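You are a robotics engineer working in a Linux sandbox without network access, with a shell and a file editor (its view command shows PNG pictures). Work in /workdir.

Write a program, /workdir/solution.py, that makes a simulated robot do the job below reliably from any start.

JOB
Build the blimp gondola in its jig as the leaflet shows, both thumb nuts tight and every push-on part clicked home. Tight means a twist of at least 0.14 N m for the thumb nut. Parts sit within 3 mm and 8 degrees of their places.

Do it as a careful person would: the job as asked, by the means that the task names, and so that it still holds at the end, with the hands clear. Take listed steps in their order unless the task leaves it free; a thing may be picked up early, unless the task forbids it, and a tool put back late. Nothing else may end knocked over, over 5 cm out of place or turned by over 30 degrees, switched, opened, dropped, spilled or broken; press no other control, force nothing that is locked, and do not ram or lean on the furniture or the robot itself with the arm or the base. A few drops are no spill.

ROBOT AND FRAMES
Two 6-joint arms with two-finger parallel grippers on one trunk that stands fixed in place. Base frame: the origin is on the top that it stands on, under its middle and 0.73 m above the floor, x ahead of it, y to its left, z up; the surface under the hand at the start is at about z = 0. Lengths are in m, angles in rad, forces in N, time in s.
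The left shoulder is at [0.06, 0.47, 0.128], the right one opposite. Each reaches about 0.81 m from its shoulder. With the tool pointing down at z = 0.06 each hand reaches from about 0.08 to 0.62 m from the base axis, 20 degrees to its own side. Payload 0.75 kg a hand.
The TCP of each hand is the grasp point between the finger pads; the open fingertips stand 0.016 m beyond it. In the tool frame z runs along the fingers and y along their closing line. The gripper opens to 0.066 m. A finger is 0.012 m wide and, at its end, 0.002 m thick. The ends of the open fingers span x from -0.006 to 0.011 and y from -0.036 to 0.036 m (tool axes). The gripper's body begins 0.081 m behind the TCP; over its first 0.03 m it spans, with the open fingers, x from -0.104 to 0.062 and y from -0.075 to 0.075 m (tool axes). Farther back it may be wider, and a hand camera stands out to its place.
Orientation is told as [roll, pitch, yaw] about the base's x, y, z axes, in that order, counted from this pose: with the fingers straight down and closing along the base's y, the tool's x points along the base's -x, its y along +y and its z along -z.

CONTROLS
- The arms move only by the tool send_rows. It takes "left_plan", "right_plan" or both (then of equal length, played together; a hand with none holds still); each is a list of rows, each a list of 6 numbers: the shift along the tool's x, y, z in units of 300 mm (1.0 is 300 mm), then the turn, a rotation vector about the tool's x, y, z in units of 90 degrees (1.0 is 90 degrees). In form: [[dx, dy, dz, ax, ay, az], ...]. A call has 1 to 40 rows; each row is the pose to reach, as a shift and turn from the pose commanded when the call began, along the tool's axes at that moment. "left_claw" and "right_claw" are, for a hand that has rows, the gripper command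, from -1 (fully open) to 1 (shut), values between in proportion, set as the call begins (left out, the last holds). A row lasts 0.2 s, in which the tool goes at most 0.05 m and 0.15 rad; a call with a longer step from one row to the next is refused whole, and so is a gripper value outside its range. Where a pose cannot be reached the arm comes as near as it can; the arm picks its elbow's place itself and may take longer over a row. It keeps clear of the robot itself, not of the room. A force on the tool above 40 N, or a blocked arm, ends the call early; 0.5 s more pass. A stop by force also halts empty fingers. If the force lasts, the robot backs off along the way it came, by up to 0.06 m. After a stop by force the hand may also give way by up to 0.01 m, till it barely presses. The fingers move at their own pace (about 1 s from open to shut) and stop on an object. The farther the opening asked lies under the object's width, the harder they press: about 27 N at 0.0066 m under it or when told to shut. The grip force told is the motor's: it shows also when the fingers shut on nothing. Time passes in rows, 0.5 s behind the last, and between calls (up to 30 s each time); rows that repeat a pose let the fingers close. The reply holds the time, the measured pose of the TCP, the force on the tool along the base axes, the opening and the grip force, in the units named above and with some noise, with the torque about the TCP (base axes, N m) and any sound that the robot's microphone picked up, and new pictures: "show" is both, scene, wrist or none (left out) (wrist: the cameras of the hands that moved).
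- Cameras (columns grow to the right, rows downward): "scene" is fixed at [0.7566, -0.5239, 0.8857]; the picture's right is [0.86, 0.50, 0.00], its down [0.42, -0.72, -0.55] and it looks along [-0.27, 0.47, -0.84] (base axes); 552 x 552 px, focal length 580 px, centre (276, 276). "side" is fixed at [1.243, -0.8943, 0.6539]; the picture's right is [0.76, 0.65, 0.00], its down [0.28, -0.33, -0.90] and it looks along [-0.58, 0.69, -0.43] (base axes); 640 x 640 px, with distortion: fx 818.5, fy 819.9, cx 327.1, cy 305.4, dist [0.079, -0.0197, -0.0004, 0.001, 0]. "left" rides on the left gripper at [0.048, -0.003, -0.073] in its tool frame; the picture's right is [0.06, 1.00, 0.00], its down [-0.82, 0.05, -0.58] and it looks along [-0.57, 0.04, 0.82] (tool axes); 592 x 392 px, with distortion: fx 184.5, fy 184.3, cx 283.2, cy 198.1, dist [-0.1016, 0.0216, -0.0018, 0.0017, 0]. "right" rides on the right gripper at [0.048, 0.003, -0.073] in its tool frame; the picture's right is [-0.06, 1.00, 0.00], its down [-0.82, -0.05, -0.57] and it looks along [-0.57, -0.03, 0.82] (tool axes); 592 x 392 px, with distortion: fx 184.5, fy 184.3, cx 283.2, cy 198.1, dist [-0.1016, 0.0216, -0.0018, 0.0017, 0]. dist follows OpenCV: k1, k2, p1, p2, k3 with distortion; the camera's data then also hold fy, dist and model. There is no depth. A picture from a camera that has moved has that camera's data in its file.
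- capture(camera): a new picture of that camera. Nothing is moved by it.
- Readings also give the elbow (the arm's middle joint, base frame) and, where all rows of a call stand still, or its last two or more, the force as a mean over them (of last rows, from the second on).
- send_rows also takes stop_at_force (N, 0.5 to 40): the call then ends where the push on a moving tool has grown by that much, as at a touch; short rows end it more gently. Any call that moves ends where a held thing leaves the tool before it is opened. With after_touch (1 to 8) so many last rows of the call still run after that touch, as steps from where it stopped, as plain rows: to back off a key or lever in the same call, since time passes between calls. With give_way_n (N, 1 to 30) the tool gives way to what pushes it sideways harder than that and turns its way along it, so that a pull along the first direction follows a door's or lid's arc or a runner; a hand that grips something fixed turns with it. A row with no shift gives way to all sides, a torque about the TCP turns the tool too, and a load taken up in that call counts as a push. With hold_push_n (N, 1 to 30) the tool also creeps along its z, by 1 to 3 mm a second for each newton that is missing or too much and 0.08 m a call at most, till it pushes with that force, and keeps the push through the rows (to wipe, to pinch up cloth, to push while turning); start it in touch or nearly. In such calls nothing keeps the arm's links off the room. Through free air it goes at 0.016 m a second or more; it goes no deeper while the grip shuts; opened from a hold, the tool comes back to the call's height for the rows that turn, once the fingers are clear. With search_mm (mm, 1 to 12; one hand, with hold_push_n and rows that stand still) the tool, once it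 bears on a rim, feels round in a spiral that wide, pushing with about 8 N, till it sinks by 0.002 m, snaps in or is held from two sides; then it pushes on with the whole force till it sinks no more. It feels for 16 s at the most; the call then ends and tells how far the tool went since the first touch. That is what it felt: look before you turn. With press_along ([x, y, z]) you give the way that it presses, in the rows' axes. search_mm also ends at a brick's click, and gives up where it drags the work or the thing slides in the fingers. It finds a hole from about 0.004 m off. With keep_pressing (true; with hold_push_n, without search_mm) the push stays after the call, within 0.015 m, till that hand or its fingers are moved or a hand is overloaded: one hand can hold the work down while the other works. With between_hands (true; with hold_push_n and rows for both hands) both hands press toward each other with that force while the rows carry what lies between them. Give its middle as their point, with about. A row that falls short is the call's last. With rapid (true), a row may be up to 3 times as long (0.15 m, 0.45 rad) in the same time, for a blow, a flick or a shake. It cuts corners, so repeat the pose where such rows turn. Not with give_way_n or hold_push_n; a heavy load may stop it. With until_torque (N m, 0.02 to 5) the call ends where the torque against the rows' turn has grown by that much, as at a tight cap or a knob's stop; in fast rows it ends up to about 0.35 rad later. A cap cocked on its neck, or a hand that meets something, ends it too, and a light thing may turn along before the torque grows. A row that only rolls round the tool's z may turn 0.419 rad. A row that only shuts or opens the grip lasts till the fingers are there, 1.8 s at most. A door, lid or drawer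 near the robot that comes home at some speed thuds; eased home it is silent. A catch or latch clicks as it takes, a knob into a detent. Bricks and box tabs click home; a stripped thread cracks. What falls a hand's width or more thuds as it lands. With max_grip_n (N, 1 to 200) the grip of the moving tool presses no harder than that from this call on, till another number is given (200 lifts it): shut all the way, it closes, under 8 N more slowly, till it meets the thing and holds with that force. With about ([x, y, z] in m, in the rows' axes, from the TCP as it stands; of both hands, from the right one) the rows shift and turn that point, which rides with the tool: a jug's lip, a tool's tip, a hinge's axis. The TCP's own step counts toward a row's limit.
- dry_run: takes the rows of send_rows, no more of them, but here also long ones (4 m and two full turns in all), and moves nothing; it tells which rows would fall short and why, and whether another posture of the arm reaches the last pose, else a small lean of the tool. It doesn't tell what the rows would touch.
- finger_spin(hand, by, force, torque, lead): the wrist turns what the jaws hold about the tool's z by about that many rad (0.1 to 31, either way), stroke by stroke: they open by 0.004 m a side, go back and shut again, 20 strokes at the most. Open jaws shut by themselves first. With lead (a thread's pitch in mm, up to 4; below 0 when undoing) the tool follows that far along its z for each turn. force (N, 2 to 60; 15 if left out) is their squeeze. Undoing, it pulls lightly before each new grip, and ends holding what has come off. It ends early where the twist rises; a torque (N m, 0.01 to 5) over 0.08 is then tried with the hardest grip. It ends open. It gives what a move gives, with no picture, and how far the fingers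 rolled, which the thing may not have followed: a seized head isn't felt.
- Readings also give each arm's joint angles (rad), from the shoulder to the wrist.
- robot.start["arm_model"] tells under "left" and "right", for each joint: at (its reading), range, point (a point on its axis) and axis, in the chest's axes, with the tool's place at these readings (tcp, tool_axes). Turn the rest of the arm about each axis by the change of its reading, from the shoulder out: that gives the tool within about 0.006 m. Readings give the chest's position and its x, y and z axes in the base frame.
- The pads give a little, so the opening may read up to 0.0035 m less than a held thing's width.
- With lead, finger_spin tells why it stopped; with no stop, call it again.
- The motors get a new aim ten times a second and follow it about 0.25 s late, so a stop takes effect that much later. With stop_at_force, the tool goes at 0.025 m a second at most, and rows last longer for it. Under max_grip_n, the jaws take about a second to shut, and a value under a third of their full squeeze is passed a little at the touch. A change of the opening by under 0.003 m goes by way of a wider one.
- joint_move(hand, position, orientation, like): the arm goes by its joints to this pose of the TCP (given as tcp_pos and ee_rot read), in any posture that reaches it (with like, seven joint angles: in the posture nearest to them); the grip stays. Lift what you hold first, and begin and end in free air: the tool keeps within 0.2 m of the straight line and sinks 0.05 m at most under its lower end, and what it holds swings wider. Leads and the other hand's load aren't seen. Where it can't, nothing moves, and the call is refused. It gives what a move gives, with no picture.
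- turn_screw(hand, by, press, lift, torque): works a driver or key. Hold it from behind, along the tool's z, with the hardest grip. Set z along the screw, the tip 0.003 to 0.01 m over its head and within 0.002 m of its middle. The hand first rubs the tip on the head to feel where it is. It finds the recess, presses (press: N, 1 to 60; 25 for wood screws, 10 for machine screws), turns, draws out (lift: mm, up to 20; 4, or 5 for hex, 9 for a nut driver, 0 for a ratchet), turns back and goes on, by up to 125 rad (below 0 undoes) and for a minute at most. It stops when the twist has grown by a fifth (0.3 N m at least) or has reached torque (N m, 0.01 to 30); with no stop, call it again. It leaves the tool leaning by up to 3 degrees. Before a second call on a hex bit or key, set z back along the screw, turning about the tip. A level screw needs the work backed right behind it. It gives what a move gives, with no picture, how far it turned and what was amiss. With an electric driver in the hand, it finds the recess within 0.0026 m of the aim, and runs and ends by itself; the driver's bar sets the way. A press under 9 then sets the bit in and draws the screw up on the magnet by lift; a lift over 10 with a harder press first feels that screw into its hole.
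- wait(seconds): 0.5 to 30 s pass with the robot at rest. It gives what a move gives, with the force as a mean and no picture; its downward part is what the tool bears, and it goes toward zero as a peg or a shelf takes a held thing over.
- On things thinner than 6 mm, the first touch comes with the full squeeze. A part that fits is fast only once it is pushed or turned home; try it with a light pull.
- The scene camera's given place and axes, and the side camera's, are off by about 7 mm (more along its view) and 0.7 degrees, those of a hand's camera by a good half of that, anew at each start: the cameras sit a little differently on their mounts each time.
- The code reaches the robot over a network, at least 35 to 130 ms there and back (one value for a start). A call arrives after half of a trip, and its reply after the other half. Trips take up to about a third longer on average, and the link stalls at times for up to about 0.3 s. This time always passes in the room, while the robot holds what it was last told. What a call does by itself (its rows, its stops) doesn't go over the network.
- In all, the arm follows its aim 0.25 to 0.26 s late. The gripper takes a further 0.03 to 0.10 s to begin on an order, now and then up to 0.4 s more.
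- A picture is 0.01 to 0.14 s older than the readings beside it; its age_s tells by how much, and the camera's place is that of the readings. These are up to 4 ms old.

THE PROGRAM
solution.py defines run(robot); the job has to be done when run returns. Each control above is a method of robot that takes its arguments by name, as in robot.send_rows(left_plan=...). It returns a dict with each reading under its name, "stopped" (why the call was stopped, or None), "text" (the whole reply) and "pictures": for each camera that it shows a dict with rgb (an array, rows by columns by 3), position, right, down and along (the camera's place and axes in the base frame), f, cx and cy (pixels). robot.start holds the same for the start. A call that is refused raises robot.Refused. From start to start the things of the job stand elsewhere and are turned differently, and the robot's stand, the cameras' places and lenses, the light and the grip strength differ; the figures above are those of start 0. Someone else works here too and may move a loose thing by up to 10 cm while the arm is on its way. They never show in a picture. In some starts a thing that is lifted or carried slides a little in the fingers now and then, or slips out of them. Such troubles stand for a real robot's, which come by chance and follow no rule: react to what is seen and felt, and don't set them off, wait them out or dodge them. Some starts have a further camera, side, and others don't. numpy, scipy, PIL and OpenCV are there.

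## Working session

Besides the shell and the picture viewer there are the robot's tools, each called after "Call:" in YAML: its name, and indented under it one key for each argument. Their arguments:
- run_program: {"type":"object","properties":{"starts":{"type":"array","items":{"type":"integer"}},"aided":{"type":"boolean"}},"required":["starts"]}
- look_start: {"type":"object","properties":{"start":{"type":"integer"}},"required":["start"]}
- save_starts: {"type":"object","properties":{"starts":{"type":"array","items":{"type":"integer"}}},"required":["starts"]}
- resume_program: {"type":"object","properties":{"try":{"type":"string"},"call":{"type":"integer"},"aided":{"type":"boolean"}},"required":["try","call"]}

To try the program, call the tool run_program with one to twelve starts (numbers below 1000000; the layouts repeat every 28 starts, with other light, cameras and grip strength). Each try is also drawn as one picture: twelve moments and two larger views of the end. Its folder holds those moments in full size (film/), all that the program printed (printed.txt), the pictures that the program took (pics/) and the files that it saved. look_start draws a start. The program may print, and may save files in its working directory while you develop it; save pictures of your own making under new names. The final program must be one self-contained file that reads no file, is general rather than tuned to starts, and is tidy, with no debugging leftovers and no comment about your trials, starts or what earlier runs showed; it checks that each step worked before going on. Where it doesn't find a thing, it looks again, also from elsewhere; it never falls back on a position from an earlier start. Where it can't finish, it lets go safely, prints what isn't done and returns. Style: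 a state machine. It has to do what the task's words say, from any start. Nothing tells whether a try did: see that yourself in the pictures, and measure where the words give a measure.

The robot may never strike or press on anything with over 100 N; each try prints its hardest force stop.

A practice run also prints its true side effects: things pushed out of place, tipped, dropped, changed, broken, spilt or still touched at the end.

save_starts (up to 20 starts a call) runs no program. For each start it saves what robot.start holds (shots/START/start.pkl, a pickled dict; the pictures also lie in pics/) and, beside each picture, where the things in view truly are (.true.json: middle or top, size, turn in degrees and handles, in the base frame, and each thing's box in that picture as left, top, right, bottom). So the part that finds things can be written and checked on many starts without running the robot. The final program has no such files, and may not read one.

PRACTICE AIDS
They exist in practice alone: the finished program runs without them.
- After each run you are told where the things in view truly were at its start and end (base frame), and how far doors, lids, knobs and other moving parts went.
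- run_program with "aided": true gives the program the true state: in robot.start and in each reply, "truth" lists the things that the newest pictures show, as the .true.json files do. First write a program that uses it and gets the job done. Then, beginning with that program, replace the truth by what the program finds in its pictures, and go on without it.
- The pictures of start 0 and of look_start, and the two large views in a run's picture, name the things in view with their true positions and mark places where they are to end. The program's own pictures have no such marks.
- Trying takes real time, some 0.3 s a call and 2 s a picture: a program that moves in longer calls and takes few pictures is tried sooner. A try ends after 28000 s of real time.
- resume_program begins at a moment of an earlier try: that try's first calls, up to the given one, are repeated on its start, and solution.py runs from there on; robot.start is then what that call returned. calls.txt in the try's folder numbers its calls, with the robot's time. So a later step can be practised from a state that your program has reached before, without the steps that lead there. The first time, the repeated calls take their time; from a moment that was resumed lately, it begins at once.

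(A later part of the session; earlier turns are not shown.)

```bash
cd /workdir/src; cat d_vision.py f_finding.py
```

```text
def tint(rgb):
    """Brightness and two colour ratios on a log scale, so that differences don't depend on the light."""
    r, g, b = np.moveaxis(np.log(np.asarray(rgb, np.float32) + 12), -1, 0)
    return np.stack([(r + g + b) * (0.55 / 3), r - g, b - g], -1)


PALETTE = list(COLOURS)
TINTS = tint([COLOURS[name] for name in PALETTE])
GLOSSY = [PALETTE.index(name) for name in ("board", "black")]


class View:
    """One picture with its lens; with glare, the tops of glossy things are taken to mirror the light."""

    def __init__(self, picture, glare=False):
        self.rgb, self.glare = np.asarray(picture["rgb"], np.float32), glare
        self.size = np.array(self.rgb.shape[1::-1])
        self.focal = np.array([picture["f"], picture.get("fy", picture["f"])], float)
        self.middle = np.array([picture["cx"], picture["cy"]], float) - 0.5
        self.dist = np.array(picture.get("dist", np.zeros(5)), float)
        u, _, vt = np.linalg.svd(np.array([picture["right"], picture["down"], picture["along"]], float).T)
        self.told = frame(u @ vt, picture["position"])
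        self.softened, self.off_mat = {}, None

    def project(self, camera, points):
        local = (points - camera[:3, 3]) @ camera[:3, :3]
        depth = np.maximum(local[..., 2], 1e-4)
        x, y = local[..., 0] / depth, local[..., 1] / depth
        k1, k2, p1, p2, k3 = self.dist
        r2 = np.minimum(x * x + y * y, 9.0 if self.focal[0] < 300 else 1.0)
        gain = 1 + r2 * (k1 + r2 * (k2 + r2 * k3))
        return np.stack([x * gain + 2 * p1 * x * y + p2 * (r2 + 2 * x * x),
                         y * gain + 2 * p2 * x * y + p1 * (r2 + 2 * y * y)], -1) * self.focal + self.middle

    def slopes(self, camera, points):
        """Pixels, and pixels per metre along each base axis."""
        pixels = self.project(camera, points[:, None] + np.vstack([np.zeros(3), np.eye(3) * 1e-5]))
        return pixels[:, 0], (pixels[:, 1:] - pixels[:, :1]) / 1e-5

    def rays(self, camera, pixels):
        lens = np.array([[self.focal[0], 0, self.middle[0]], [0, self.focal[1], self.middle[1]], [0, 0, 1]])
        plain = cv2.undistortPointsIter(np.asarray(pixels, float).reshape(-1, 1, 2), lens, self.dist,
                                        None, None, (3, 40, 1e-6)).reshape(-1, 2)
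        return unit(np.c_[plain, np.ones(len(plain))] @ camera[:3, :3].T)

    def inside(self, pixels, margin=0):
        return ((pixels >= margin) & (pixels <= self.size - 1 - margin)).all(-1)

    def tints(self, blur):
        if blur not in self.softened:
            self.softened[blur] = tint(cv2.GaussianBlur(self.rgb, (0, 0), blur))
        return self.softened[blur]


def sample(image, pixels):
    """Values of an image at a two-dimensional array of pixel places."""
    return cv2.remap(image, pixels.astype(np.float32), None, cv2.INTER_LINEAR, borderMode=cv2.BORDER_REPLICATE)


def cast(bodies, eye, rays):
    """Distance, normal, colour and body of what each ray meets first; the table is body -1."""
    depth = np.where(rays[:, 2] < -1e-3, -eye[2] / np.minimum(rays[:, 2], -1e-3), 9.0)
    normal = np.tile(UP, (len(rays), 1))
    colour, owner = np.zeros(len(rays), int), np.full(len(rays), -1)

    def toward(centre, radius, directions):
        along = directions @ centre
        return np.flatnonzero((centre @ centre - along * along < radius * radius) & (along > -radius))

    for index, (shape, pose) in enumerate(bodies):
        near = toward(apply(pose, shape.centre) - eye, shape.radius, rays)
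        if not len(near):
            continue
        origin, local = (eye - pose[:3, 3]) @ pose[:3, :3], rays[near] @ pose[:3, :3]
        for solid in shape.solids:
            some = toward(solid.centre - origin, solid.radius, local)
            if len(some):
                reach, facing = solid.hit(origin, local[some])
                first = reach < depth[near[some]]
                rows = near[some[first]]
                depth[rows], normal[rows] = reach[first], facing[first] @ pose[:3, :3].T
                colour[rows], owner[rows] = PALETTE.index(solid.colour), index
    return depth, normal, colour, owner


class Edges:
    """Points on the edges that some of the bodies should show in a view, with the contrast to expect."""

    def __init__(self, view, camera, bodies, wanted, spacing=4.0, gap=1.2):
        eye = camera[:3, 3]
        rows = [np.zeros((0, 14))]
        for index in wanted:
            shape, pose = bodies[index]
            some = shape.outline((eye - pose[:3, 3]) @ pose[:3, :3])
            rows.append(np.c_[np.full(len(some), index), some, shape.points[some], apply(pose, shape.points[some]),
                              shape.tangents[some] @ pose[:3, :3].T, shape.outward[some] @ pose[:3, :3].T])
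        rows = np.vstack(rows)
        rows = rows[view.inside(view.project(camera, rows[:, 5:8]), 5)]
        pixels, slopes = view.slopes(camera, rows[:, 5:8])
        along = unit(np.einsum("nij,ni->nj", slopes, rows[:, 8:11]))
        across = np.c_[-along[:, 1], along[:, 0]]
        sight = rows[:, 5:8] - eye
        aside = unit(np.cross(rows[:, 8:11], sight))
        aside *= (gap / (np.einsum("nij,ni,nj->n", slopes, aside, across) + 1e-9))[:, None]
        cell = np.c_[np.floor(pixels / spacing), np.floor(np.arctan2(*along.T) % np.pi / 0.8), rows[:, 0],
                     np.floor(np.linalg.norm(sight, axis=1) / 0.02)]
        keep = np.unique(cell @ [1, 1e3, 1e6, 1e7, 1e9], return_index=True)[1]
        depth = cast(bodies, eye, unit(sight[keep]))[0]
        keep = keep[depth > np.linalg.norm(sight[keep], axis=1) - 0.0007]
        both = cast(bodies, eye, unit(np.vstack([sight[keep] - aside[keep], sight[keep] + aside[keep]])))
        depth, normal, colour, owner = (values.reshape(2, len(keep), *values.shape[1:]) for values in both)
        colour[view.glare & np.isin(colour, GLOSSY) & (normal[..., 2] > 0.9)] = PALETTE.index("glare")
        step = np.abs(np.einsum("ni,ni->n", normal[0], unit(sight[keep] + aside[keep]) * depth[1][:, None]
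                                - unit(sight[keep] - aside[keep]) * depth[0][:, None]))
        real = (colour[0] != colour[1]) | ((normal[0] * normal[1]).sum(1) < 0.85) | (step > 0.002)
        real &= (owner == rows[keep, 0]).any(0) & (colour != PALETTE.index("unknown")).all(0)
        keep = keep[real]
        self.body, self.number = rows[keep, 0].astype(int), rows[keep, 1].astype(int)
        self.local, self.pixels, self.across = rows[keep, 2:5], pixels[keep], across[keep]
        self.swell = (unit(aside[keep]) * rows[keep, 11:]).sum(1)
        self.colours = colour[:, real].T
        self.contrast = TINTS[self.colours[:, 1]] - TINTS[self.colours[:, 0]]
        self.clear = np.where((self.colours == PALETTE.index("steel")).any(1), np.linalg.norm(self.contrast[:, 1:], axis=1) > 0.7,
                              np.linalg.norm(self.contrast, axis=1) > 0.2)

    def __len__(self):
        return len(self.body)

    def places(self, poses):
        """The points in the base frame, given the pose of each body."""
        poses = np.asarray(poses)[self.body]
        return np.einsum("nij,nj->ni", poses[:, :3, :3], self.local) + poses[:, :3, 3]


def likeness(change, contrast):
    """1 where a change of tint is the expected one, 0 where there is none, below 0 where it is reversed."""
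    return 2 * (change * contrast).sum(-1) / ((change ** 2).sum(-1) + (contrast ** 2).sum(-1) + 1e-6)


def agreement(view, edges, pixels, blur, rows):
    """How well the picture shows the expected contrast at each of several sets of pixel places."""
    image, reach = view.tints(blur), edges.across[rows] * (0.8 + blur)
    return likeness(sample(image, pixels + reach) - sample(image, pixels - reach), edges.contrast[rows])


def find_edges(view, edges, pixels, reach, rows=slice(None)):
    """Offset across each edge at which the picture shows it, and how surely (0 to 1)."""
    steps = np.arange(-reach - 2, reach + 2.01, 0.5)
    across = edges.across[rows, None]
    line, along = pixels[:, None] + steps[:, None] * across, across[..., ::-1] * [1, -1]
    profile = sum(sample(view.rgb, line + k * along) for k in (-1.0, 0.0, 1.0)) / 3
    tints = tint(profile)
    change = tints[:, 8:] - tints[:, :-8]
    size = (change ** 2).sum(-1)
    quality = np.where(edges.clear[rows, None], np.maximum(likeness(change, edges.contrast[rows, None]), 0),
                       0.5 * size / (size + 0.01))
    rise = unit(profile[:, 8:] - profile[:, :-8])
    rate = profile[:, 3:] - profile[:, :-3]
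    rate = (rate[:, 1:] + rate[:, :-1]) / 2
    before, at, after = (np.einsum("nsc,nsc->ns", rate[:, k:k + rise.shape[1]], rise) for k in (1, 2, 3))
    offsets = steps[4:-4] + 0.25 * np.clip((before - after) / np.minimum(before - 2 * at + after, -1e-9), -1, 1)
    crisp = np.linalg.norm(profile[:, 6:-2] - profile[:, 2:-6], axis=-1)
    quality = quality * ((at >= before) & (at > after)) * crisp ** 2 / (crisp ** 2 + 64)
    best = (quality * np.exp(-0.7 * (offsets / reach) ** 2)).argmax(1)
    each = np.arange(len(best))
    return offsets[each, best], quality[each, best]
CONTRASTS = TINTS - TINTS[0]
TURNS = {"slug": 0, "spacer": 0, "nut": 0, "duct": 0, "red pod": 0, "green pod": 0, "battery": np.pi, "gyro": np.pi,
         "radio": np.pi, "black propeller": np.pi, "orange propeller": np.pi, "lying slug": np.pi, "lying spacer": np.pi}
RANDOM = np.random.default_rng(0)


def period(kind):
    """The turn after which a thing looks the same again; 0 for a round one."""
    return TURNS.get(kind, 2 * np.pi)


def on_grid(view, camera, height, cell):
    """A grid over the table at a height: its places, their pixels, and which are in the picture."""
    places = np.dstack(np.meshgrid(np.arange(0.18, 0.8, cell), np.arange(-0.62, 0.66, cell), height))
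    pixels = view.project(camera, places)
    sight = places - camera[:3, 3]
    far = np.linalg.norm(sight, axis=2)
    return places, pixels, view.inside(pixels, 2) & (sight @ camera[:3, 2] > 0.45 * far) & (far < view.focal[0] / 380)


def off_mat(view, camera):
    """How each pixel's tint differs from that of the mat round about it."""
    if view.off_mat is None:
        tints = view.tints(0.5)
        _, pixels, seen = on_grid(view, camera, 0.0, 0.01)
        hues = sample(tints, pixels)[seen][:, 1:]
        hue = TINTS[0, 1:]
        for spread in (0.15, 0.1, 0.08):
            hue = np.average(hues, 0, np.exp(-((hues - hue) ** 2).sum(1) / spread ** 2) + 1e-9)
        weight = np.exp(-((tints[..., 1:] - hue) ** 2).sum(2, keepdims=True) / 0.1 ** 2).astype(np.float32) + 1e-9
        weighted = np.dstack([tints * weight, weight])
        local = cv2.GaussianBlur(weighted, (0, 0), 7) + 0.02 * weighted.mean((0, 1))
        view.off_mat = tints - local[..., :3] / local[..., 3:]
    return view.off_mat


def foreign(differences):
    """Near 1 for pixels that are not mat, near 0 for the mat and its shadows."""
    size = (differences ** 2) @ np.float32([0.15, 1, 1])
    return size ** 2 / (size ** 2 + 0.2 ** 4)


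def covered(view, camera, bodies):
    """The pixels that the bodies take up."""
    mask = np.zeros(view.rgb.shape[:2], np.uint8)
    for shape, pose in bodies:
        for solid in shape.solids:
            corners = apply(pose, solid.corners)
            if ((corners - camera[:3, 3]) @ camera[:3, 2] > 0.01).all():
                cv2.fillConvexPoly(mask, cv2.convexHull(np.round(view.project(camera, corners)).astype(np.int32)), 1)
    return mask


def grown(mask, radius):
    size = 2 * int(radius) + 1
    return cv2.dilate(mask, cv2.getStructuringElement(cv2.MORPH_ELLIPSE, (size, size)))


def plan_view(shape, yaw, cell):
    """The contrast to the mat that a thing shows from above, its footprint, and a band of mat round it."""
    fine, blur = cell / 2, 0.3 * np.median(shape.points[:, 2]) + 0.004
    half = int((np.linalg.norm(shape.points[:, :2], axis=1).max() + blur) / cell) + 4
    colours = np.zeros((4 * half + 2,) * 2, np.uint8)
    for solid in sorted(shape.solids, key=lambda solid: solid.corners[:, 2].max()):
        corners = np.round((solid.corners @ rot_z(yaw).T)[:, :2] / fine + 2 * half + 0.5).astype(np.int32)
        cv2.fillConvexPoly(colours, cv2.convexHull(corners), PALETTE.index(solid.colour))
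    footprint = np.float32(colours > 0)
    band = grown(footprint, blur / fine + 6) - grown(footprint, blur / fine)
    return [cv2.resize(image, None, fx=0.5, fy=0.5, interpolation=cv2.INTER_AREA)
            for image in (CONTRASTS[colours], footprint, band)]


def candidates(view, camera, kind, known, count):
    """Places on the table that look like a thing, leaving out the pixels that are known."""
    shape = SHAPES[kind]
    cell = 0.003 if shape.radius < 0.05 else 0.006
    places, pixels, seen = on_grid(view, camera, 0.7 * np.median(shape.points[:, 2]) + 0.002, cell)
    if not seen.any():
        return []
    x, y, width, height = cv2.boundingRect(seen.astype(np.uint8))
    places, pixels, seen = (grid[y:y + height, x:x + width] for grid in (places, pixels, seen))
    image = sample(off_mat(view, camera) * (1 - known[..., None]), pixels) * seen[..., None]
    power, other = (image ** 2).sum(2), foreign(image)
    yaws = np.arange(0, max(period(kind), 1e-3), min(np.pi / 4, 3 * cell / shape.radius))
    scores = []
    for yaw in yaws:
        contrast, footprint, band = plan_view(shape, yaw, cell)
        product = sum(cv2.filter2D(image[..., k], -1, contrast[..., k]) for k in range(3))
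        alike = 2 * product / (cv2.filter2D(power, -1, footprint) + (contrast ** 2).sum())
        apart = cv2.filter2D(other, -1, footprint / footprint.sum() - 1.5 * band / band.sum())
        scores.append(0.3 * alike + 0.8 * apart if kind == "duct" else alike + 0.3 * apart)
    best, which = np.max(scores, 0), np.argmax(scores, 0)
    peaks = (best == grown(best, 5)) & (best > max(0.3, 0.5 * best.max())) & seen
    order = np.argsort(-best[peaks])[:count]
    return [flat(x, y, yaws[k]) for (x, y, _), k in zip(places[peaks][order], which[peaks][order])]


def best_twist(view, edges, rows, points, camera, pivot, covariance, tries):
    """The twist about the pivot, drawn from the covariance, that lays some edge points best on the picture."""
    pixels, slopes = view.slopes(camera, points)
    flow = np.concatenate([np.cross((points - pivot)[:, :, None], slopes, axis=1), slopes], 1)
    mean, spread, score = np.zeros(6), covariance, 0.0
    for share in (1.0, 0.5, 0.3, 0.2):
        wobble = np.sqrt(np.einsum("nik,ij,njk->", flow, spread, flow) / len(rows))
        twists = RANDOM.multivariate_normal(mean, spread, int(tries * share), check_valid="ignore")
        twists[0] = mean
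        blur = 0.6 if wobble < 3 else 1.2 if wobble < 6 else 2.5 if wobble < 12 else 4.0
        scores = agreement(view, edges, pixels + np.tensordot(twists, flow, (1, 1)), blur, rows).mean(1)
        elite = twists[np.argsort(-scores)[:10]]
        mean, spread, score = elite[0], 0.7 * np.cov(elite.T) + 0.05 * spread, scores.max()
    return mean, score


def flat_doubt(shift, yaw):
    """Covariance of a thing that stands on a level surface."""
    return np.diag([1e-4, 1e-4, yaw, shift, shift, 2e-5]) ** 2


def colour_fit(view, camera, body, others):
    """How well the pixels where a body should show have its colours."""
    spots = np.argwhere(covered(view, camera, [body]))[:, ::-1]
    spots = spots[::max(1, len(spots) // 300)]
    if not len(spots):
        return 0.0
    _, _, colour, owner = cast([body] + others, camera[:3, 3], view.rays(camera, spots))
    fits = likeness(off_mat(view, camera)[spots[:, 1], spots[:, 0]], CONTRASTS[colour])[owner == 0]
    return fits.mean() if len(fits) else 0.0


def crowding(view, camera, body, known):
    """The share of the pixels just outside a body that are neither mat nor known."""
    mask = covered(view, camera, [body])
    band = (grown(mask, 5) > grown(mask, 2)) & (known == 0)
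    return foreign(off_mat(view, camera)[band]).mean() if band.any() else 0.0


def in_line(camera, shape, pose, bodies):
    """The bodies that may show before or behind a thing."""
    sight = unit(pose[:3, 3] - camera[:3, 3])
    return [(other, place) for other, place in bodies
            if np.linalg.norm(np.cross(apply(place, other.centre) - camera[:3, 3], sight)) < other.radius + 2 * shape.radius]


def match(view, camera, kind, pose, others, known, shift=0.005):
    """The pose near a guess at which a standing thing fits the picture best, and how well (0 to 1)."""
    shape = SHAPES[kind]
    others = in_line(camera, shape, pose, others)

    def refined(guess, scale):
        edges = Edges(view, camera, [(shape, guess)] + others, [0], spacing=3 if shape.radius < 0.05 else 6)
        rows = np.flatnonzero(edges.clear)
        if len(rows) < 6:
            return 0.0, guess
        doubt = flat_doubt(shift * scale, scale * min(0.25, shift / shape.radius) * (period(kind) > 0))
        twist, score = best_twist(view, edges, rows, edges.places([guess])[rows], camera, guess[:3, 3], doubt, 200)
        return score, nudged(guess, twist * [0, 0, 1, 1, 1, 0])

    def rated(score, guess):
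        return (score + colour_fit(view, camera, (shape, guess), others)) / 2, guess

    first, pose = refined(pose, 1.0)
    if first < 0.15:
        return 0.0, pose
    step = np.pi if shape.radius > 0.05 else np.pi / 4
    turned = [refined(pose @ flat(0, 0, yaw), 0.7) for yaw in np.arange(step, period(kind) - 0.1, step)]
    likely = sorted([(first, pose)] + turned, key=lambda pair: -pair[0])[:3]
    score, pose = max((rated(*refined(guess, 0.3)) for _, guess in likely), key=lambda pair: pair[0])
    return score - 0.6 * crowding(view, camera, (shape, pose), known), pose


def discover(view, camera, kinds, bodies):
    """Finds things of these kinds among the known bodies: a list of score, kind and pose."""
    found, kinds, bodies = [], list(kinds), list(bodies)
    for smallest, least in ((0.07, 0.45), (0.0, 0.62), (0.0, 0.4)):
        known = grown(covered(view, camera, bodies), 1)
        offers = [(*match(view, camera, kind, pose, bodies, known), kind)
                  for kind in sorted(set(kinds)) if SHAPES[kind].radius > smallest
                  for pose in candidates(view, camera, kind, known, kinds.count(kind) + 3)]
        for score, pose, kind in sorted(offers, key=lambda offer: -offer[0]):
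            mask = covered(view, camera, [(SHAPES[kind], pose)]) > 0
            if score > least and kind in kinds and known[mask].mean() < 0.5:
                found.append((score, kind, pose))
                kinds.remove(kind)
                bodies.append((SHAPES[kind], pose))
                known[mask] = 1
    return found


def find_leaflet(view, camera):
    """The pose of the leaflet's lower edge: paper behind it, mat before it and beyond its ends."""
    along = np.linspace(-0.205, 0.205, 21)
    paper = [(-0.485 * z, y, z) for z in (0.008, 0.04) for y in np.r_[along, 3 * [-0.205, 0.205]]]
    mat = [(x, y, 0) for x in (0.008, 0.02) for y in along] + [(0, s * y, 0) for s in SIDES for y in np.linspace(0.22, 0.25, 6)]
    points, signs = np.array(paper + mat), np.r_[np.ones(len(paper)), -np.ones(len(mat))]
    other = cv2.GaussianBlur(foreign(off_mat(view, camera)), (0, 0), 1.5) - 0.5
    places = RANDOM.uniform([0.15, -0.3, -0.7], [0.5, 0.35, 0.7], (20000, 3))
    for spread in (1.0, 0.5, 0.25, 0.1, 0.0):
        c, s = np.cos(places[:, 2:]), np.sin(places[:, 2:])
        pixels = view.project(camera, np.dstack([places[:, :1] + c * points[:, 0] - s * points[:, 1],
                                                 places[:, 1:2] + s * points[:, 0] + c * points[:, 1],
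                                                 0 * c + points[:, 2]]))
        scores = (sample(other, pixels) * view.inside(pixels) * signs).mean(1)
        places = places[np.argsort(-scores)[:20]].repeat(50, 0) + RANDOM.normal(0, [0.006, 0.03, 0.04], (1000, 3)) * spread
    return 2 * scores.max(), flat(*places[0])
```

```bash
cd /workdir/src; cat g_world.py h_space.py
```

```text
OFFSETS, FLEX, BASE, WANDER, MOUNT = slice(0, 6), slice(6, 9), slice(9, 15), slice(15, 21), slice(21, 27)
ARM_DOUBT = np.r_[0.012, 0.015, 0.015, 0.035, 0.035, 0.04, 0.01, 0.015, 0.03, [0.004] * 3, 0.005, 0.005, 0.003,
                  [0.0015] * 3, [0.0004] * 3, [0.005] * 3, [0.003] * 3]
SCENE_DOUBT = np.r_[[0.012] * 3, [0.01] * 3]
# What one picture may show amiss: a small twist of a thing, and an outline that is swollen by part of a pixel.
MODEL_DOUBT = np.r_[[0.001] * 3, [0.00012] * 3, 0.4]
# How well a picture shows a thing's plainest edges (0 to 1), how many of all its edge points it bears out, and of how many.
Fit = collections.namedtuple("Fit", "score support count")


def base_shift(hand, errors):
    return nudged(frame(None, SHOULDERS[hand]), errors[BASE]) @ frame(None, -SHOULDERS[hand])


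def corrected(hand, joints, read, errors):
    """Where a tool truly is that reads like this."""
    elbow, wrist, tool = links(hand, joints)
    out = np.array([np.cos(joints[0]), np.sin(joints[0]), 0])
    levers = np.array([wrist - SHOULDERS[hand], wrist - elbow, tool[:3, 3] - wrist]) @ out
    bent = joints + errors[OFFSETS]
    bent[[1, 2, 4]] += errors[FLEX] * levers
    return nudged(base_shift(hand, errors) @ forward(hand, bent) @ inverse(tool) @ read, errors[WANDER])


def carried(offset):
    """Turns a twist about one point into the same motion about a point this far from it."""
    matrix = np.eye(6)
    matrix[3:, :3] = np.cross(offset, np.eye(3))
    return matrix


def settle(view, edges, rows, places, rates, camera, pivot, doubt, twist):
    """Lets a guessed twist of one thing settle on the edges near by: its merit, the twist, and what the edges tell."""
    prior = np.linalg.inv(doubt)
    for reach in (3.0, 2.0):
        start = twist
        pixels = view.project(camera, places + np.cross(start[:3], places - pivot) + start[3:])
        offsets, quality = find_edges(view, edges, pixels, reach, rows)
        for scale in (reach / 2, 0.7):
            weights = quality / (1 + ((offsets - rates @ (twist - start)) / scale) ** 2) ** 2
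            weighted = rates.T * weights * min(1.0, 60 / len(rows))
            twist = np.linalg.solve(prior + weighted @ rates, weighted @ (offsets + rates @ start))
    return weights.mean() - 0.004 * twist @ prior @ twist, twist, weighted @ rates


def fit_of(things, fits):
    """The fit of some things taken together."""
    rows = np.array([fits[thing] for thing in things if thing in fits] or [Fit(0.0, 0.0, 0)])
    return Fit(np.average(rows[:, 0], weights=rows[:, 2] + 1), *rows[:, 1:].sum(0))


class Thing:
    """A thing on the table, in the gondola or in a hand; in a hand its pose counts from the tool."""

    def __init__(self, kind, pose=None):
        self.become(kind)
        self.pose, self.hand = pose, None

    def become(self, kind):
        self.kind, self.shape = kind, SHAPES[kind]


class World:
    """A Kalman filter over the errors of arms and cameras and the poses of all things, fed by edges in pictures."""

    def __init__(self, start):
        self.reading = start
        self.errors = {"left": np.zeros(27), "right": np.zeros(27), "scene": np.zeros(6)}
        self.slots = {"left": slice(0, 27), "right": slice(27, 54), "scene": slice(54, 60)}
        self.covariance = np.diag(np.r_[ARM_DOUBT, ARM_DOUBT, SCENE_DOUBT] ** 2)
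        self.things, self.leaflet = [], None
        self.mounts = {hand: inverse(tool_in(start, hand)) @ View(start["pictures"][hand]).told for hand in HANDS}

    def note(self, reply):
        """Takes in new readings; the small error that no model explains is forgotten as an arm moves on."""
        for hand in HANDS:
            kept = np.exp(-np.linalg.norm(joints_in(reply, hand) - joints_in(self.reading, hand)))
            rows = np.arange(len(self.covariance))[self.slots[hand]][WANDER]
            self.errors[hand][WANDER] *= kept
            self.covariance[rows] *= kept
            self.covariance[:, rows] *= kept
            self.covariance[rows, rows] += (1 - kept ** 2) * ARM_DOUBT[WANDER] ** 2
        self.reading = reply

    def put(self, thing, pose, doubt, hand=None, link=np.zeros((6, 0))):
        """Gives a thing a new pose; the link tells how it moves with the other entries of the filter."""
        if thing not in self.slots:
            self.slots[thing] = slice(len(self.covariance), len(self.covariance) + 6)
            self.covariance = np.pad(self.covariance, (0, 6))
        if thing not in self.things:
            self.things.append(thing)
        slot, link = self.slots[thing], np.pad(link, ((0, 0), (0, len(self.covariance) - link.shape[1])))
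        shared = link @ self.covariance
        self.covariance[slot], self.covariance[:, slot] = shared, shared.T
        self.covariance[slot, slot] = shared @ link.T + doubt
        thing.pose, thing.hand = pose, hand

    def put_on(self, thing, pose, doubt, base):
        link = np.zeros((6, len(self.covariance)))
        link[:, self.slots[base]] = carried(pose[:3, 3] - base.pose[:3, 3])
        self.put(thing, pose, doubt, link=link)

    def forget(self, thing):
        slot = self.slots.pop(thing)
        self.things.remove(thing)
        self.covariance = np.delete(np.delete(self.covariance, slot, 0), slot, 1)
        self.slots = {key: rows if rows.start < slot.start else slice(rows.start - 6, rows.stop - 6)
                      for key, rows in self.slots.items()}

    def at(self, reading):
        """The world as it is known now, with the arms as they stood at an earlier reading."""
        earlier = copy.copy(self)
        earlier.reading = reading
        return earlier

    def spot(self, thing, pose, source, view):
        """Puts a thing on the table where a camera saw it, so that it shares that camera's error."""
        camera, of_camera = self.sensitivity(source, lambda change: self.camera(source, view, change))
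        sight, turns = pose[:3, 3] - camera[:3, 3], period(thing.kind) > 0
        level = np.diag([0.0, 0, turns, 1, 1, 1])
        level[3:, 5] -= sight / sight[2]
        self.put(thing, pose, flat_doubt(0.003, 0.06 * turns), link=level @ carried(sight) @ of_camera)

    def loosen(self, things, doubt):
        """Allows for these things having moved as one, about the origin of the first or the pads that hold it."""
        link = np.zeros((len(self.covariance), 6))
        for thing in things:
            link[self.slots[thing]] = carried(thing.pose[:3, 3] - (PAD if thing.hand else things[0].pose[:3, 3]))
        self.covariance += link @ doubt @ link.T

    def belief(self):
        return copy.deepcopy(self.errors), self.covariance.copy(), [thing.pose for thing in self.things]

    def believe(self, belief):
        self.errors, self.covariance = copy.deepcopy(belief[0]), belief[1].copy()
        for thing, pose in zip(self.things, belief[2]):
            thing.pose = pose

    def tool(self, hand, change=0.0):
        return corrected(hand, joints_in(self.reading, hand), tool_in(self.reading, hand), self.errors[hand] + change)

    def camera(self, source, view, change=0.0):
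        errors = self.errors[source] + change
        if source == "scene":
            return nudged(view.told, errors)
        return self.tool(source, change) @ nudged(self.mounts[source], errors[MOUNT])

    def where(self, thing):
        return thing.pose if thing.hand is None else self.tool(thing.hand) @ thing.pose

    def joints_for(self, hand, poses):
        """The joint readings at which the tool truly has these poses."""
        return solve(hand, inverse(base_shift(hand, self.errors[hand])) @ poses) - self.errors[hand][OFFSETS]

    def tool_at(self, hand, joints):
        return base_shift(hand, self.errors[hand]) @ forward(hand, joints + self.errors[hand][OFFSETS])

    def link_balls(self, hand, joints):
        """Where the balls that fill an arm's links truly are at many joint readings."""
        return apply(base_shift(hand, self.errors[hand]), arm_points(hand, joints + self.errors[hand][OFFSETS]))

    def screens(self, source):
        """What else hides things from a camera: the leaflet and a hand's own fingers."""
        bodies = [] if self.leaflet is None else [(SHAPES["leaflet"], self.leaflet)]
        if source in HANDS:
            tool, half = self.tool(source), self.reading[source + "_grip_width"] / 2
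            bodies += [(shape, tool @ frame(None, (0, side * half, 0))) for shape, side in zip(FINGERS, SIDES)]
        return bodies

    def bodies(self, source, without=None):
        return [(thing.shape, self.where(thing)) for thing in self.things if thing is not without] + self.screens(source)

    def sensitivity(self, source, pose_at):
        """How a pose turns and shifts with each entry of the filter."""
        matrix, steps = np.zeros((6, len(self.covariance))), np.eye(len(self.errors[source])) * 1e-5
        pose = pose_at(0.0)
        matrix[:, self.slots[source]] = np.transpose([twist_between(pose, pose_at(step)) for step in steps]) / 1e-5
        return pose, matrix

    def relations(self, source, view):
        """For each thing, how it seems to move before the camera with each entry of the filter."""
        camera, of_camera = self.sensitivity(source, lambda change: self.camera(source, view, change))
        matrices = []
        for thing in self.things:
            origin = self.where(thing)[:3, 3]
            matrix = -carried(origin - camera[:3, 3]) @ of_camera
            if thing.hand is None:
                matrix[:, self.slots[thing]] += np.eye(6)
            else:
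                tool, of_tool = self.sensitivity(thing.hand, lambda change: self.tool(thing.hand, change))
                matrix += carried(origin - tool[:3, 3]) @ of_tool
                matrix[:, self.slots[thing]] += np.kron(np.eye(2), tool[:3, :3])
            matrices.append(matrix)
        return matrices

    def advance(self, change):
        for source in self.errors:
            self.errors[source] += change[self.slots[source]]
        for thing in self.things:
            thing.pose = nudged(thing.pose, change[self.slots[thing]])

    def edges(self, source, view):
        """The expected edges, their places, and how far each moves across itself with a twist of its thing."""
        camera, bodies = self.camera(source, view), self.bodies(source)
        edges = Edges(view, camera, bodies, range(len(self.things)), spacing=3.0 if source == "scene" else 4.0)
        poses = np.array([pose for _, pose in bodies])
        points = edges.places(poses)
        across = np.einsum("nij,nj->ni", view.slopes(camera, points)[1], edges.across)
        return edges, points, np.c_[np.cross(points - poses[edges.body, :3, 3], across), across]

    def align(self, source, view, relations):
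        """Searches widely for each thing whose place in the picture is unsure, the largest first."""
        camera, (edges, points, rates) = self.camera(source, view), self.edges(source, view)
        change, covariance = np.zeros(len(self.covariance)), self.covariance
        counts = np.bincount(edges.body[edges.clear], minlength=len(self.things))
        for index in np.argsort(-counts)[:np.count_nonzero(counts >= 8)]:
            rows, relation = np.flatnonzero(edges.body == index), relations[index]
            rows = rows[::1 + len(rows) // 400]
            doubt, pose = relation @ covariance @ relation.T, self.where(self.things[index])
            wobble = np.sqrt(np.einsum("ni,ij,nj->", rates[rows], doubt, rates[rows]) / len(rows))
            if wobble > 0.7:
                moved, clear = nudged(pose, relation @ change), edges.clear[rows]
                places, pivot = apply(moved @ inverse(pose), points[rows]), moved[:3, 3]
                guesses = [np.zeros(6)] + [best_twist(view, edges, rows[clear], places[clear], camera, pivot, wide * doubt, 500)[0]
                                           for wide in (1.0, 4.0)]
                guesses += list(RANDOM.multivariate_normal(np.zeros(6), doubt, 30 * bool(self.things[index].hand and wobble > 3)))
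                score, twist, information = max((settle(view, edges, rows, places, rates[rows], camera, pivot, doubt, guess)
                                                 for guess in guesses), key=lambda fit: fit[0])
                if score > 0.15:
                    gain = covariance @ relation.T @ np.linalg.inv(np.eye(6) + information @ doubt)
                    change = change + gain @ (information + np.linalg.inv(doubt)) @ twist
                    covariance = covariance - gain @ information @ relation @ covariance
        return change

    def observe(self, source, view, suspects=()):
        """Takes in a picture, and tries whether a suspect group of things has moved further than expected."""
        before = self.belief()
        fits = self.correct(source, view)
        for things, doubt in suspects:
            score, support, count = fit_of(things, fits)
            if count and (things[0].hand or score < 0.33):
                plain = self.belief()
                self.believe(before)
                self.loosen(things, doubt)
                loose, other = self.belief(), self.correct(source, view)
                if fit_of(things, other).support - support > 0.55 * np.sqrt(count) + 0.035 * count:
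                    trace("moved more", things[0].kind, np.array(fit_of(things, fits)), np.array(fit_of(things, other)))
                    before, fits = loose, other
                else:
                    self.believe(plain)
        return fits

    def correct(self, source, view):
        """Corrects everything by one picture and tells how well each thing in it agrees with its expected edges."""
        relations = self.relations(source, view)
        total = self.align(source, view, relations)
        self.advance(total)
        unity, fits = np.eye(len(total)), {}
        for reach in (3.0, 2.0):
            edges, _, rates = self.edges(source, view)
            if not len(edges):
                return {}
            offsets, quality = find_edges(view, edges, edges.pixels, reach)
            groups = {index: np.flatnonzero(edges.body == index) for index in np.unique(edges.body)}
            step, swells, slopes = np.zeros(len(total)), np.zeros(len(self.things)), np.c_[rates, edges.swell]
            for scale in (reach / 2, reach / 3, 0.6):
                information, pull, fits = np.zeros_like(unity), np.zeros(len(total)), {}
                for index, rows in groups.items():
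                    thing, relation, clear = self.things[index], relations[index], edges.clear[rows]
                    rest = offsets[rows] - rates[rows] @ (relation @ step)
                    weights = quality[rows] / (1 + ((rest - swells[index] * edges.swell[rows]) / scale) ** 2) ** 2
                    fits[thing] = Fit(weights[clear].mean() if clear.sum() >= 8 else 2 * weights.mean(), weights.sum(), len(rows))
                    if fits[thing].score > 0.15:
                        weighted = slopes[rows].T * weights / 0.5 ** 2
                        weighted = np.linalg.solve(np.eye(7) + weighted @ slopes[rows] * MODEL_DOUBT ** 2, weighted)
                        swells[index] = MODEL_DOUBT[6] ** 2 * weighted[6] @ rest
                        information += relation.T @ (weighted[:6] @ rates[rows]) @ relation
                        pull += relation.T @ (weighted[:6] @ offsets[rows])
                system = unity + self.covariance @ information
                step = np.linalg.solve(system, self.covariance @ pull - total)
            self.advance(step)
            total += step
        covariance = np.linalg.solve(system, self.covariance)
        self.covariance = (covariance + covariance.T) / 2
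        return fits
MAP_ORIGIN, MAP_SIZE = np.array([-0.02, -0.62]), (1280, 880)
MARGINS = (0, 1, 4, 7, 11, 16)
LINK_GAPS = (0.006, 0.008, 0.014, 0.024)
ROOMY = 4
# Balls that fill the links: 0 for the upper arm or 1 for the forearm, then x, y, z and radius.
LINK_BALLS = np.array([(link, x, side * y, z, radius) for side in SIDES for link, x, y, z, radius in
                       [(0, 0, 10, z, 15) for z in range(100, 281, 20)] + [(0, x, 20, 300, 22) for x in (0, 25, 50)]
                       + [(1, 0, np.interp(z, (50, 120), (28, 12)), z, np.interp(z, (50, 120), (22, 15))) for z in range(0, 200, 20)]
                       + [(1, 0, 15, z, 25) for z in range(210, 301, 22)]]) * [1, MM, MM, MM, MM]
HEADROOM = np.array([0.001, 0.003, 0.006])
# Sections through a finger in mm: z, then x of its back and front, then y of its inner and outer face.
FINGER_OUTLINE = np.array([(16, -3, 8, 0, 2), (9, -5, 10, 0.6, 4), (1, -8, 12, 1.2, 8), (-8, -11, 15, 2, 12),
                           (-18, -15, 19, 3, 17), (-30, -22, 26, 4, 23), (-44, -29, 30, 5, 27)])


def hand_points(opening):
    """Points on the hand in the tool's axes, and for each a grade of how much room it needs."""
    rows = []
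    for z, back, front, inner, outer in FINGER_OUTLINE:
        rows += [(x, side * (opening / MM / 2 + y), z, int(z < 0)) for side in SIDES for y in (inner, outer)
                 for x in np.linspace(back, front, 3 if z > 0 else 4)]
    rows += [(x, y, z, 2) for x, z in ((-22, -60), (0, -60), (22, -60)) for y in range(-80, 81, 16)]
    rows += [(x, y, z, 2) for x, z in ((40, -72), (62, -72), (62, -95)) for y in (-10, 0, 10)]
    rows += [(x, y, z, 2) for x, z in ((-50, -85), (-80, -82), (-107, -88), (-112, -130)) for y in (-24, -8, 8, 24)]
    rows += [(x, y, z, 2) for x in (-35, 35) for y in (-45, 0, 45) for z in (-100, -140, -190)]
    rows = np.array(rows)
    return rows[:, :3] * MM, rows[:, 3].astype(int)


def arm_points(hand, joints):
    """The middles of the balls that fill upper arm and forearm, for many postures at once."""
    link, x, y, z, _ = LINK_BALLS.T
    swing, upper = joints[:, :1], joints[:, 1:2]
    angle = upper + link * joints[:, 2:3]
    out = np.cos(angle) * x + np.sin(angle) * z + link * (np.cos(upper) * UPPER_ARM[0] + np.sin(upper) * UPPER_ARM[2])
    up = np.cos(angle) * z - np.sin(angle) * x + link * (np.cos(upper) * UPPER_ARM[2] - np.sin(upper) * UPPER_ARM[0])
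    return SHOULDERS[hand] + np.dstack([np.cos(swing) * out - np.sin(swing) * y, np.sin(swing) * out + np.cos(swing) * y, up])


def map_cells(points):
    return np.round((points[..., :2] - MAP_ORIGIN) / MM).astype(np.int32)


class Space:
    """The height in mm of everything on the table, widened by several margins."""

    def __init__(self, bodies, leaflet, clutter, widest=0.0):
        heights, self.to_sheet = clutter.copy(), inverse(leaflet @ frame(rot_y(-0.452)))
        for back in range(0, 260, 4):
            corners = [(-x * MM, y, 0) for x in (back - 4, back + 4) for y in (-0.217, 0.217)]
            self.draw(heights, apply(leaflet, corners), min(2.07 * back + 8, 280, 620 - 2.3 * back))
        self.wall = np.clip(widest + 0.075, 0.615, 0.655)
        for near, far, top in ((self.wall, 1.0, 900), (-0.51, -1.0, 260)):
            self.draw(heights, np.array(list(itertools.product((0.2, 1.0), (near, far)))), top)
        for shape, pose in bodies:
            for solid in shape.solids:
                corners = apply(pose, solid.corners)
                self.draw(heights, corners, corners[:, 2].max() / MM, [apply(pose, cut.corners) for cut in solid.cuts])
        self.layers = np.array(list(itertools.accumulate(np.diff(MARGINS), grown, initial=heights)))

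    @staticmethod
    def draw(heights, corners, top, cuts=()):
        cells = np.clip(map_cells(corners), 0, np.array(MAP_SIZE[::-1]) - 1)
        x, y, width, height = cv2.boundingRect(cells)
        patch = np.zeros((height, width), np.int16)
        cv2.fillConvexPoly(patch, cv2.convexHull(cells - [x, y]).astype(np.int32), round(top))
        for cut in cuts:
            cv2.fillConvexPoly(patch, cv2.convexHull(map_cells(cut) - [x, y]).astype(np.int32), round(cut[:, 2].min() / MM))
        np.maximum(heights[y:y + height, x:x + width], patch, out=heights[y:y + height, x:x + width])

    def room(self, points, grades):
        """For each set of points 0 if it touches something, up to ROOMY if it has room to spare."""
        cells = np.clip(map_cells(points), 0, np.array(MAP_SIZE[::-1]) - 1)
        lowest = (points[..., 2] - HEADROOM[grades]) / MM
        return sum((lowest > self.layers[grades + spare, cells[..., 1], cells[..., 0]]).all(-1) for spare in range(ROOMY))

    def room_for(self, balls, tools, points, grades):
        """The same for an arm in many postures, with these points riding on its tool."""
        arm = apply(self.to_sheet, balls)
        gaps = np.minimum(np.linalg.norm(arm - np.clip(arm, [0, -0.212, 0], [0, 0.212, 0.302]), axis=2), self.wall - balls[..., 1])
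        riding = np.einsum("nij,pj->npi", tools[:, :3, :3], points) + tools[:, None, :3, 3]
        return np.minimum(self.room(riding, grades), np.digitize((gaps - LINK_BALLS[:, 4]).min(1), LINK_GAPS))
```

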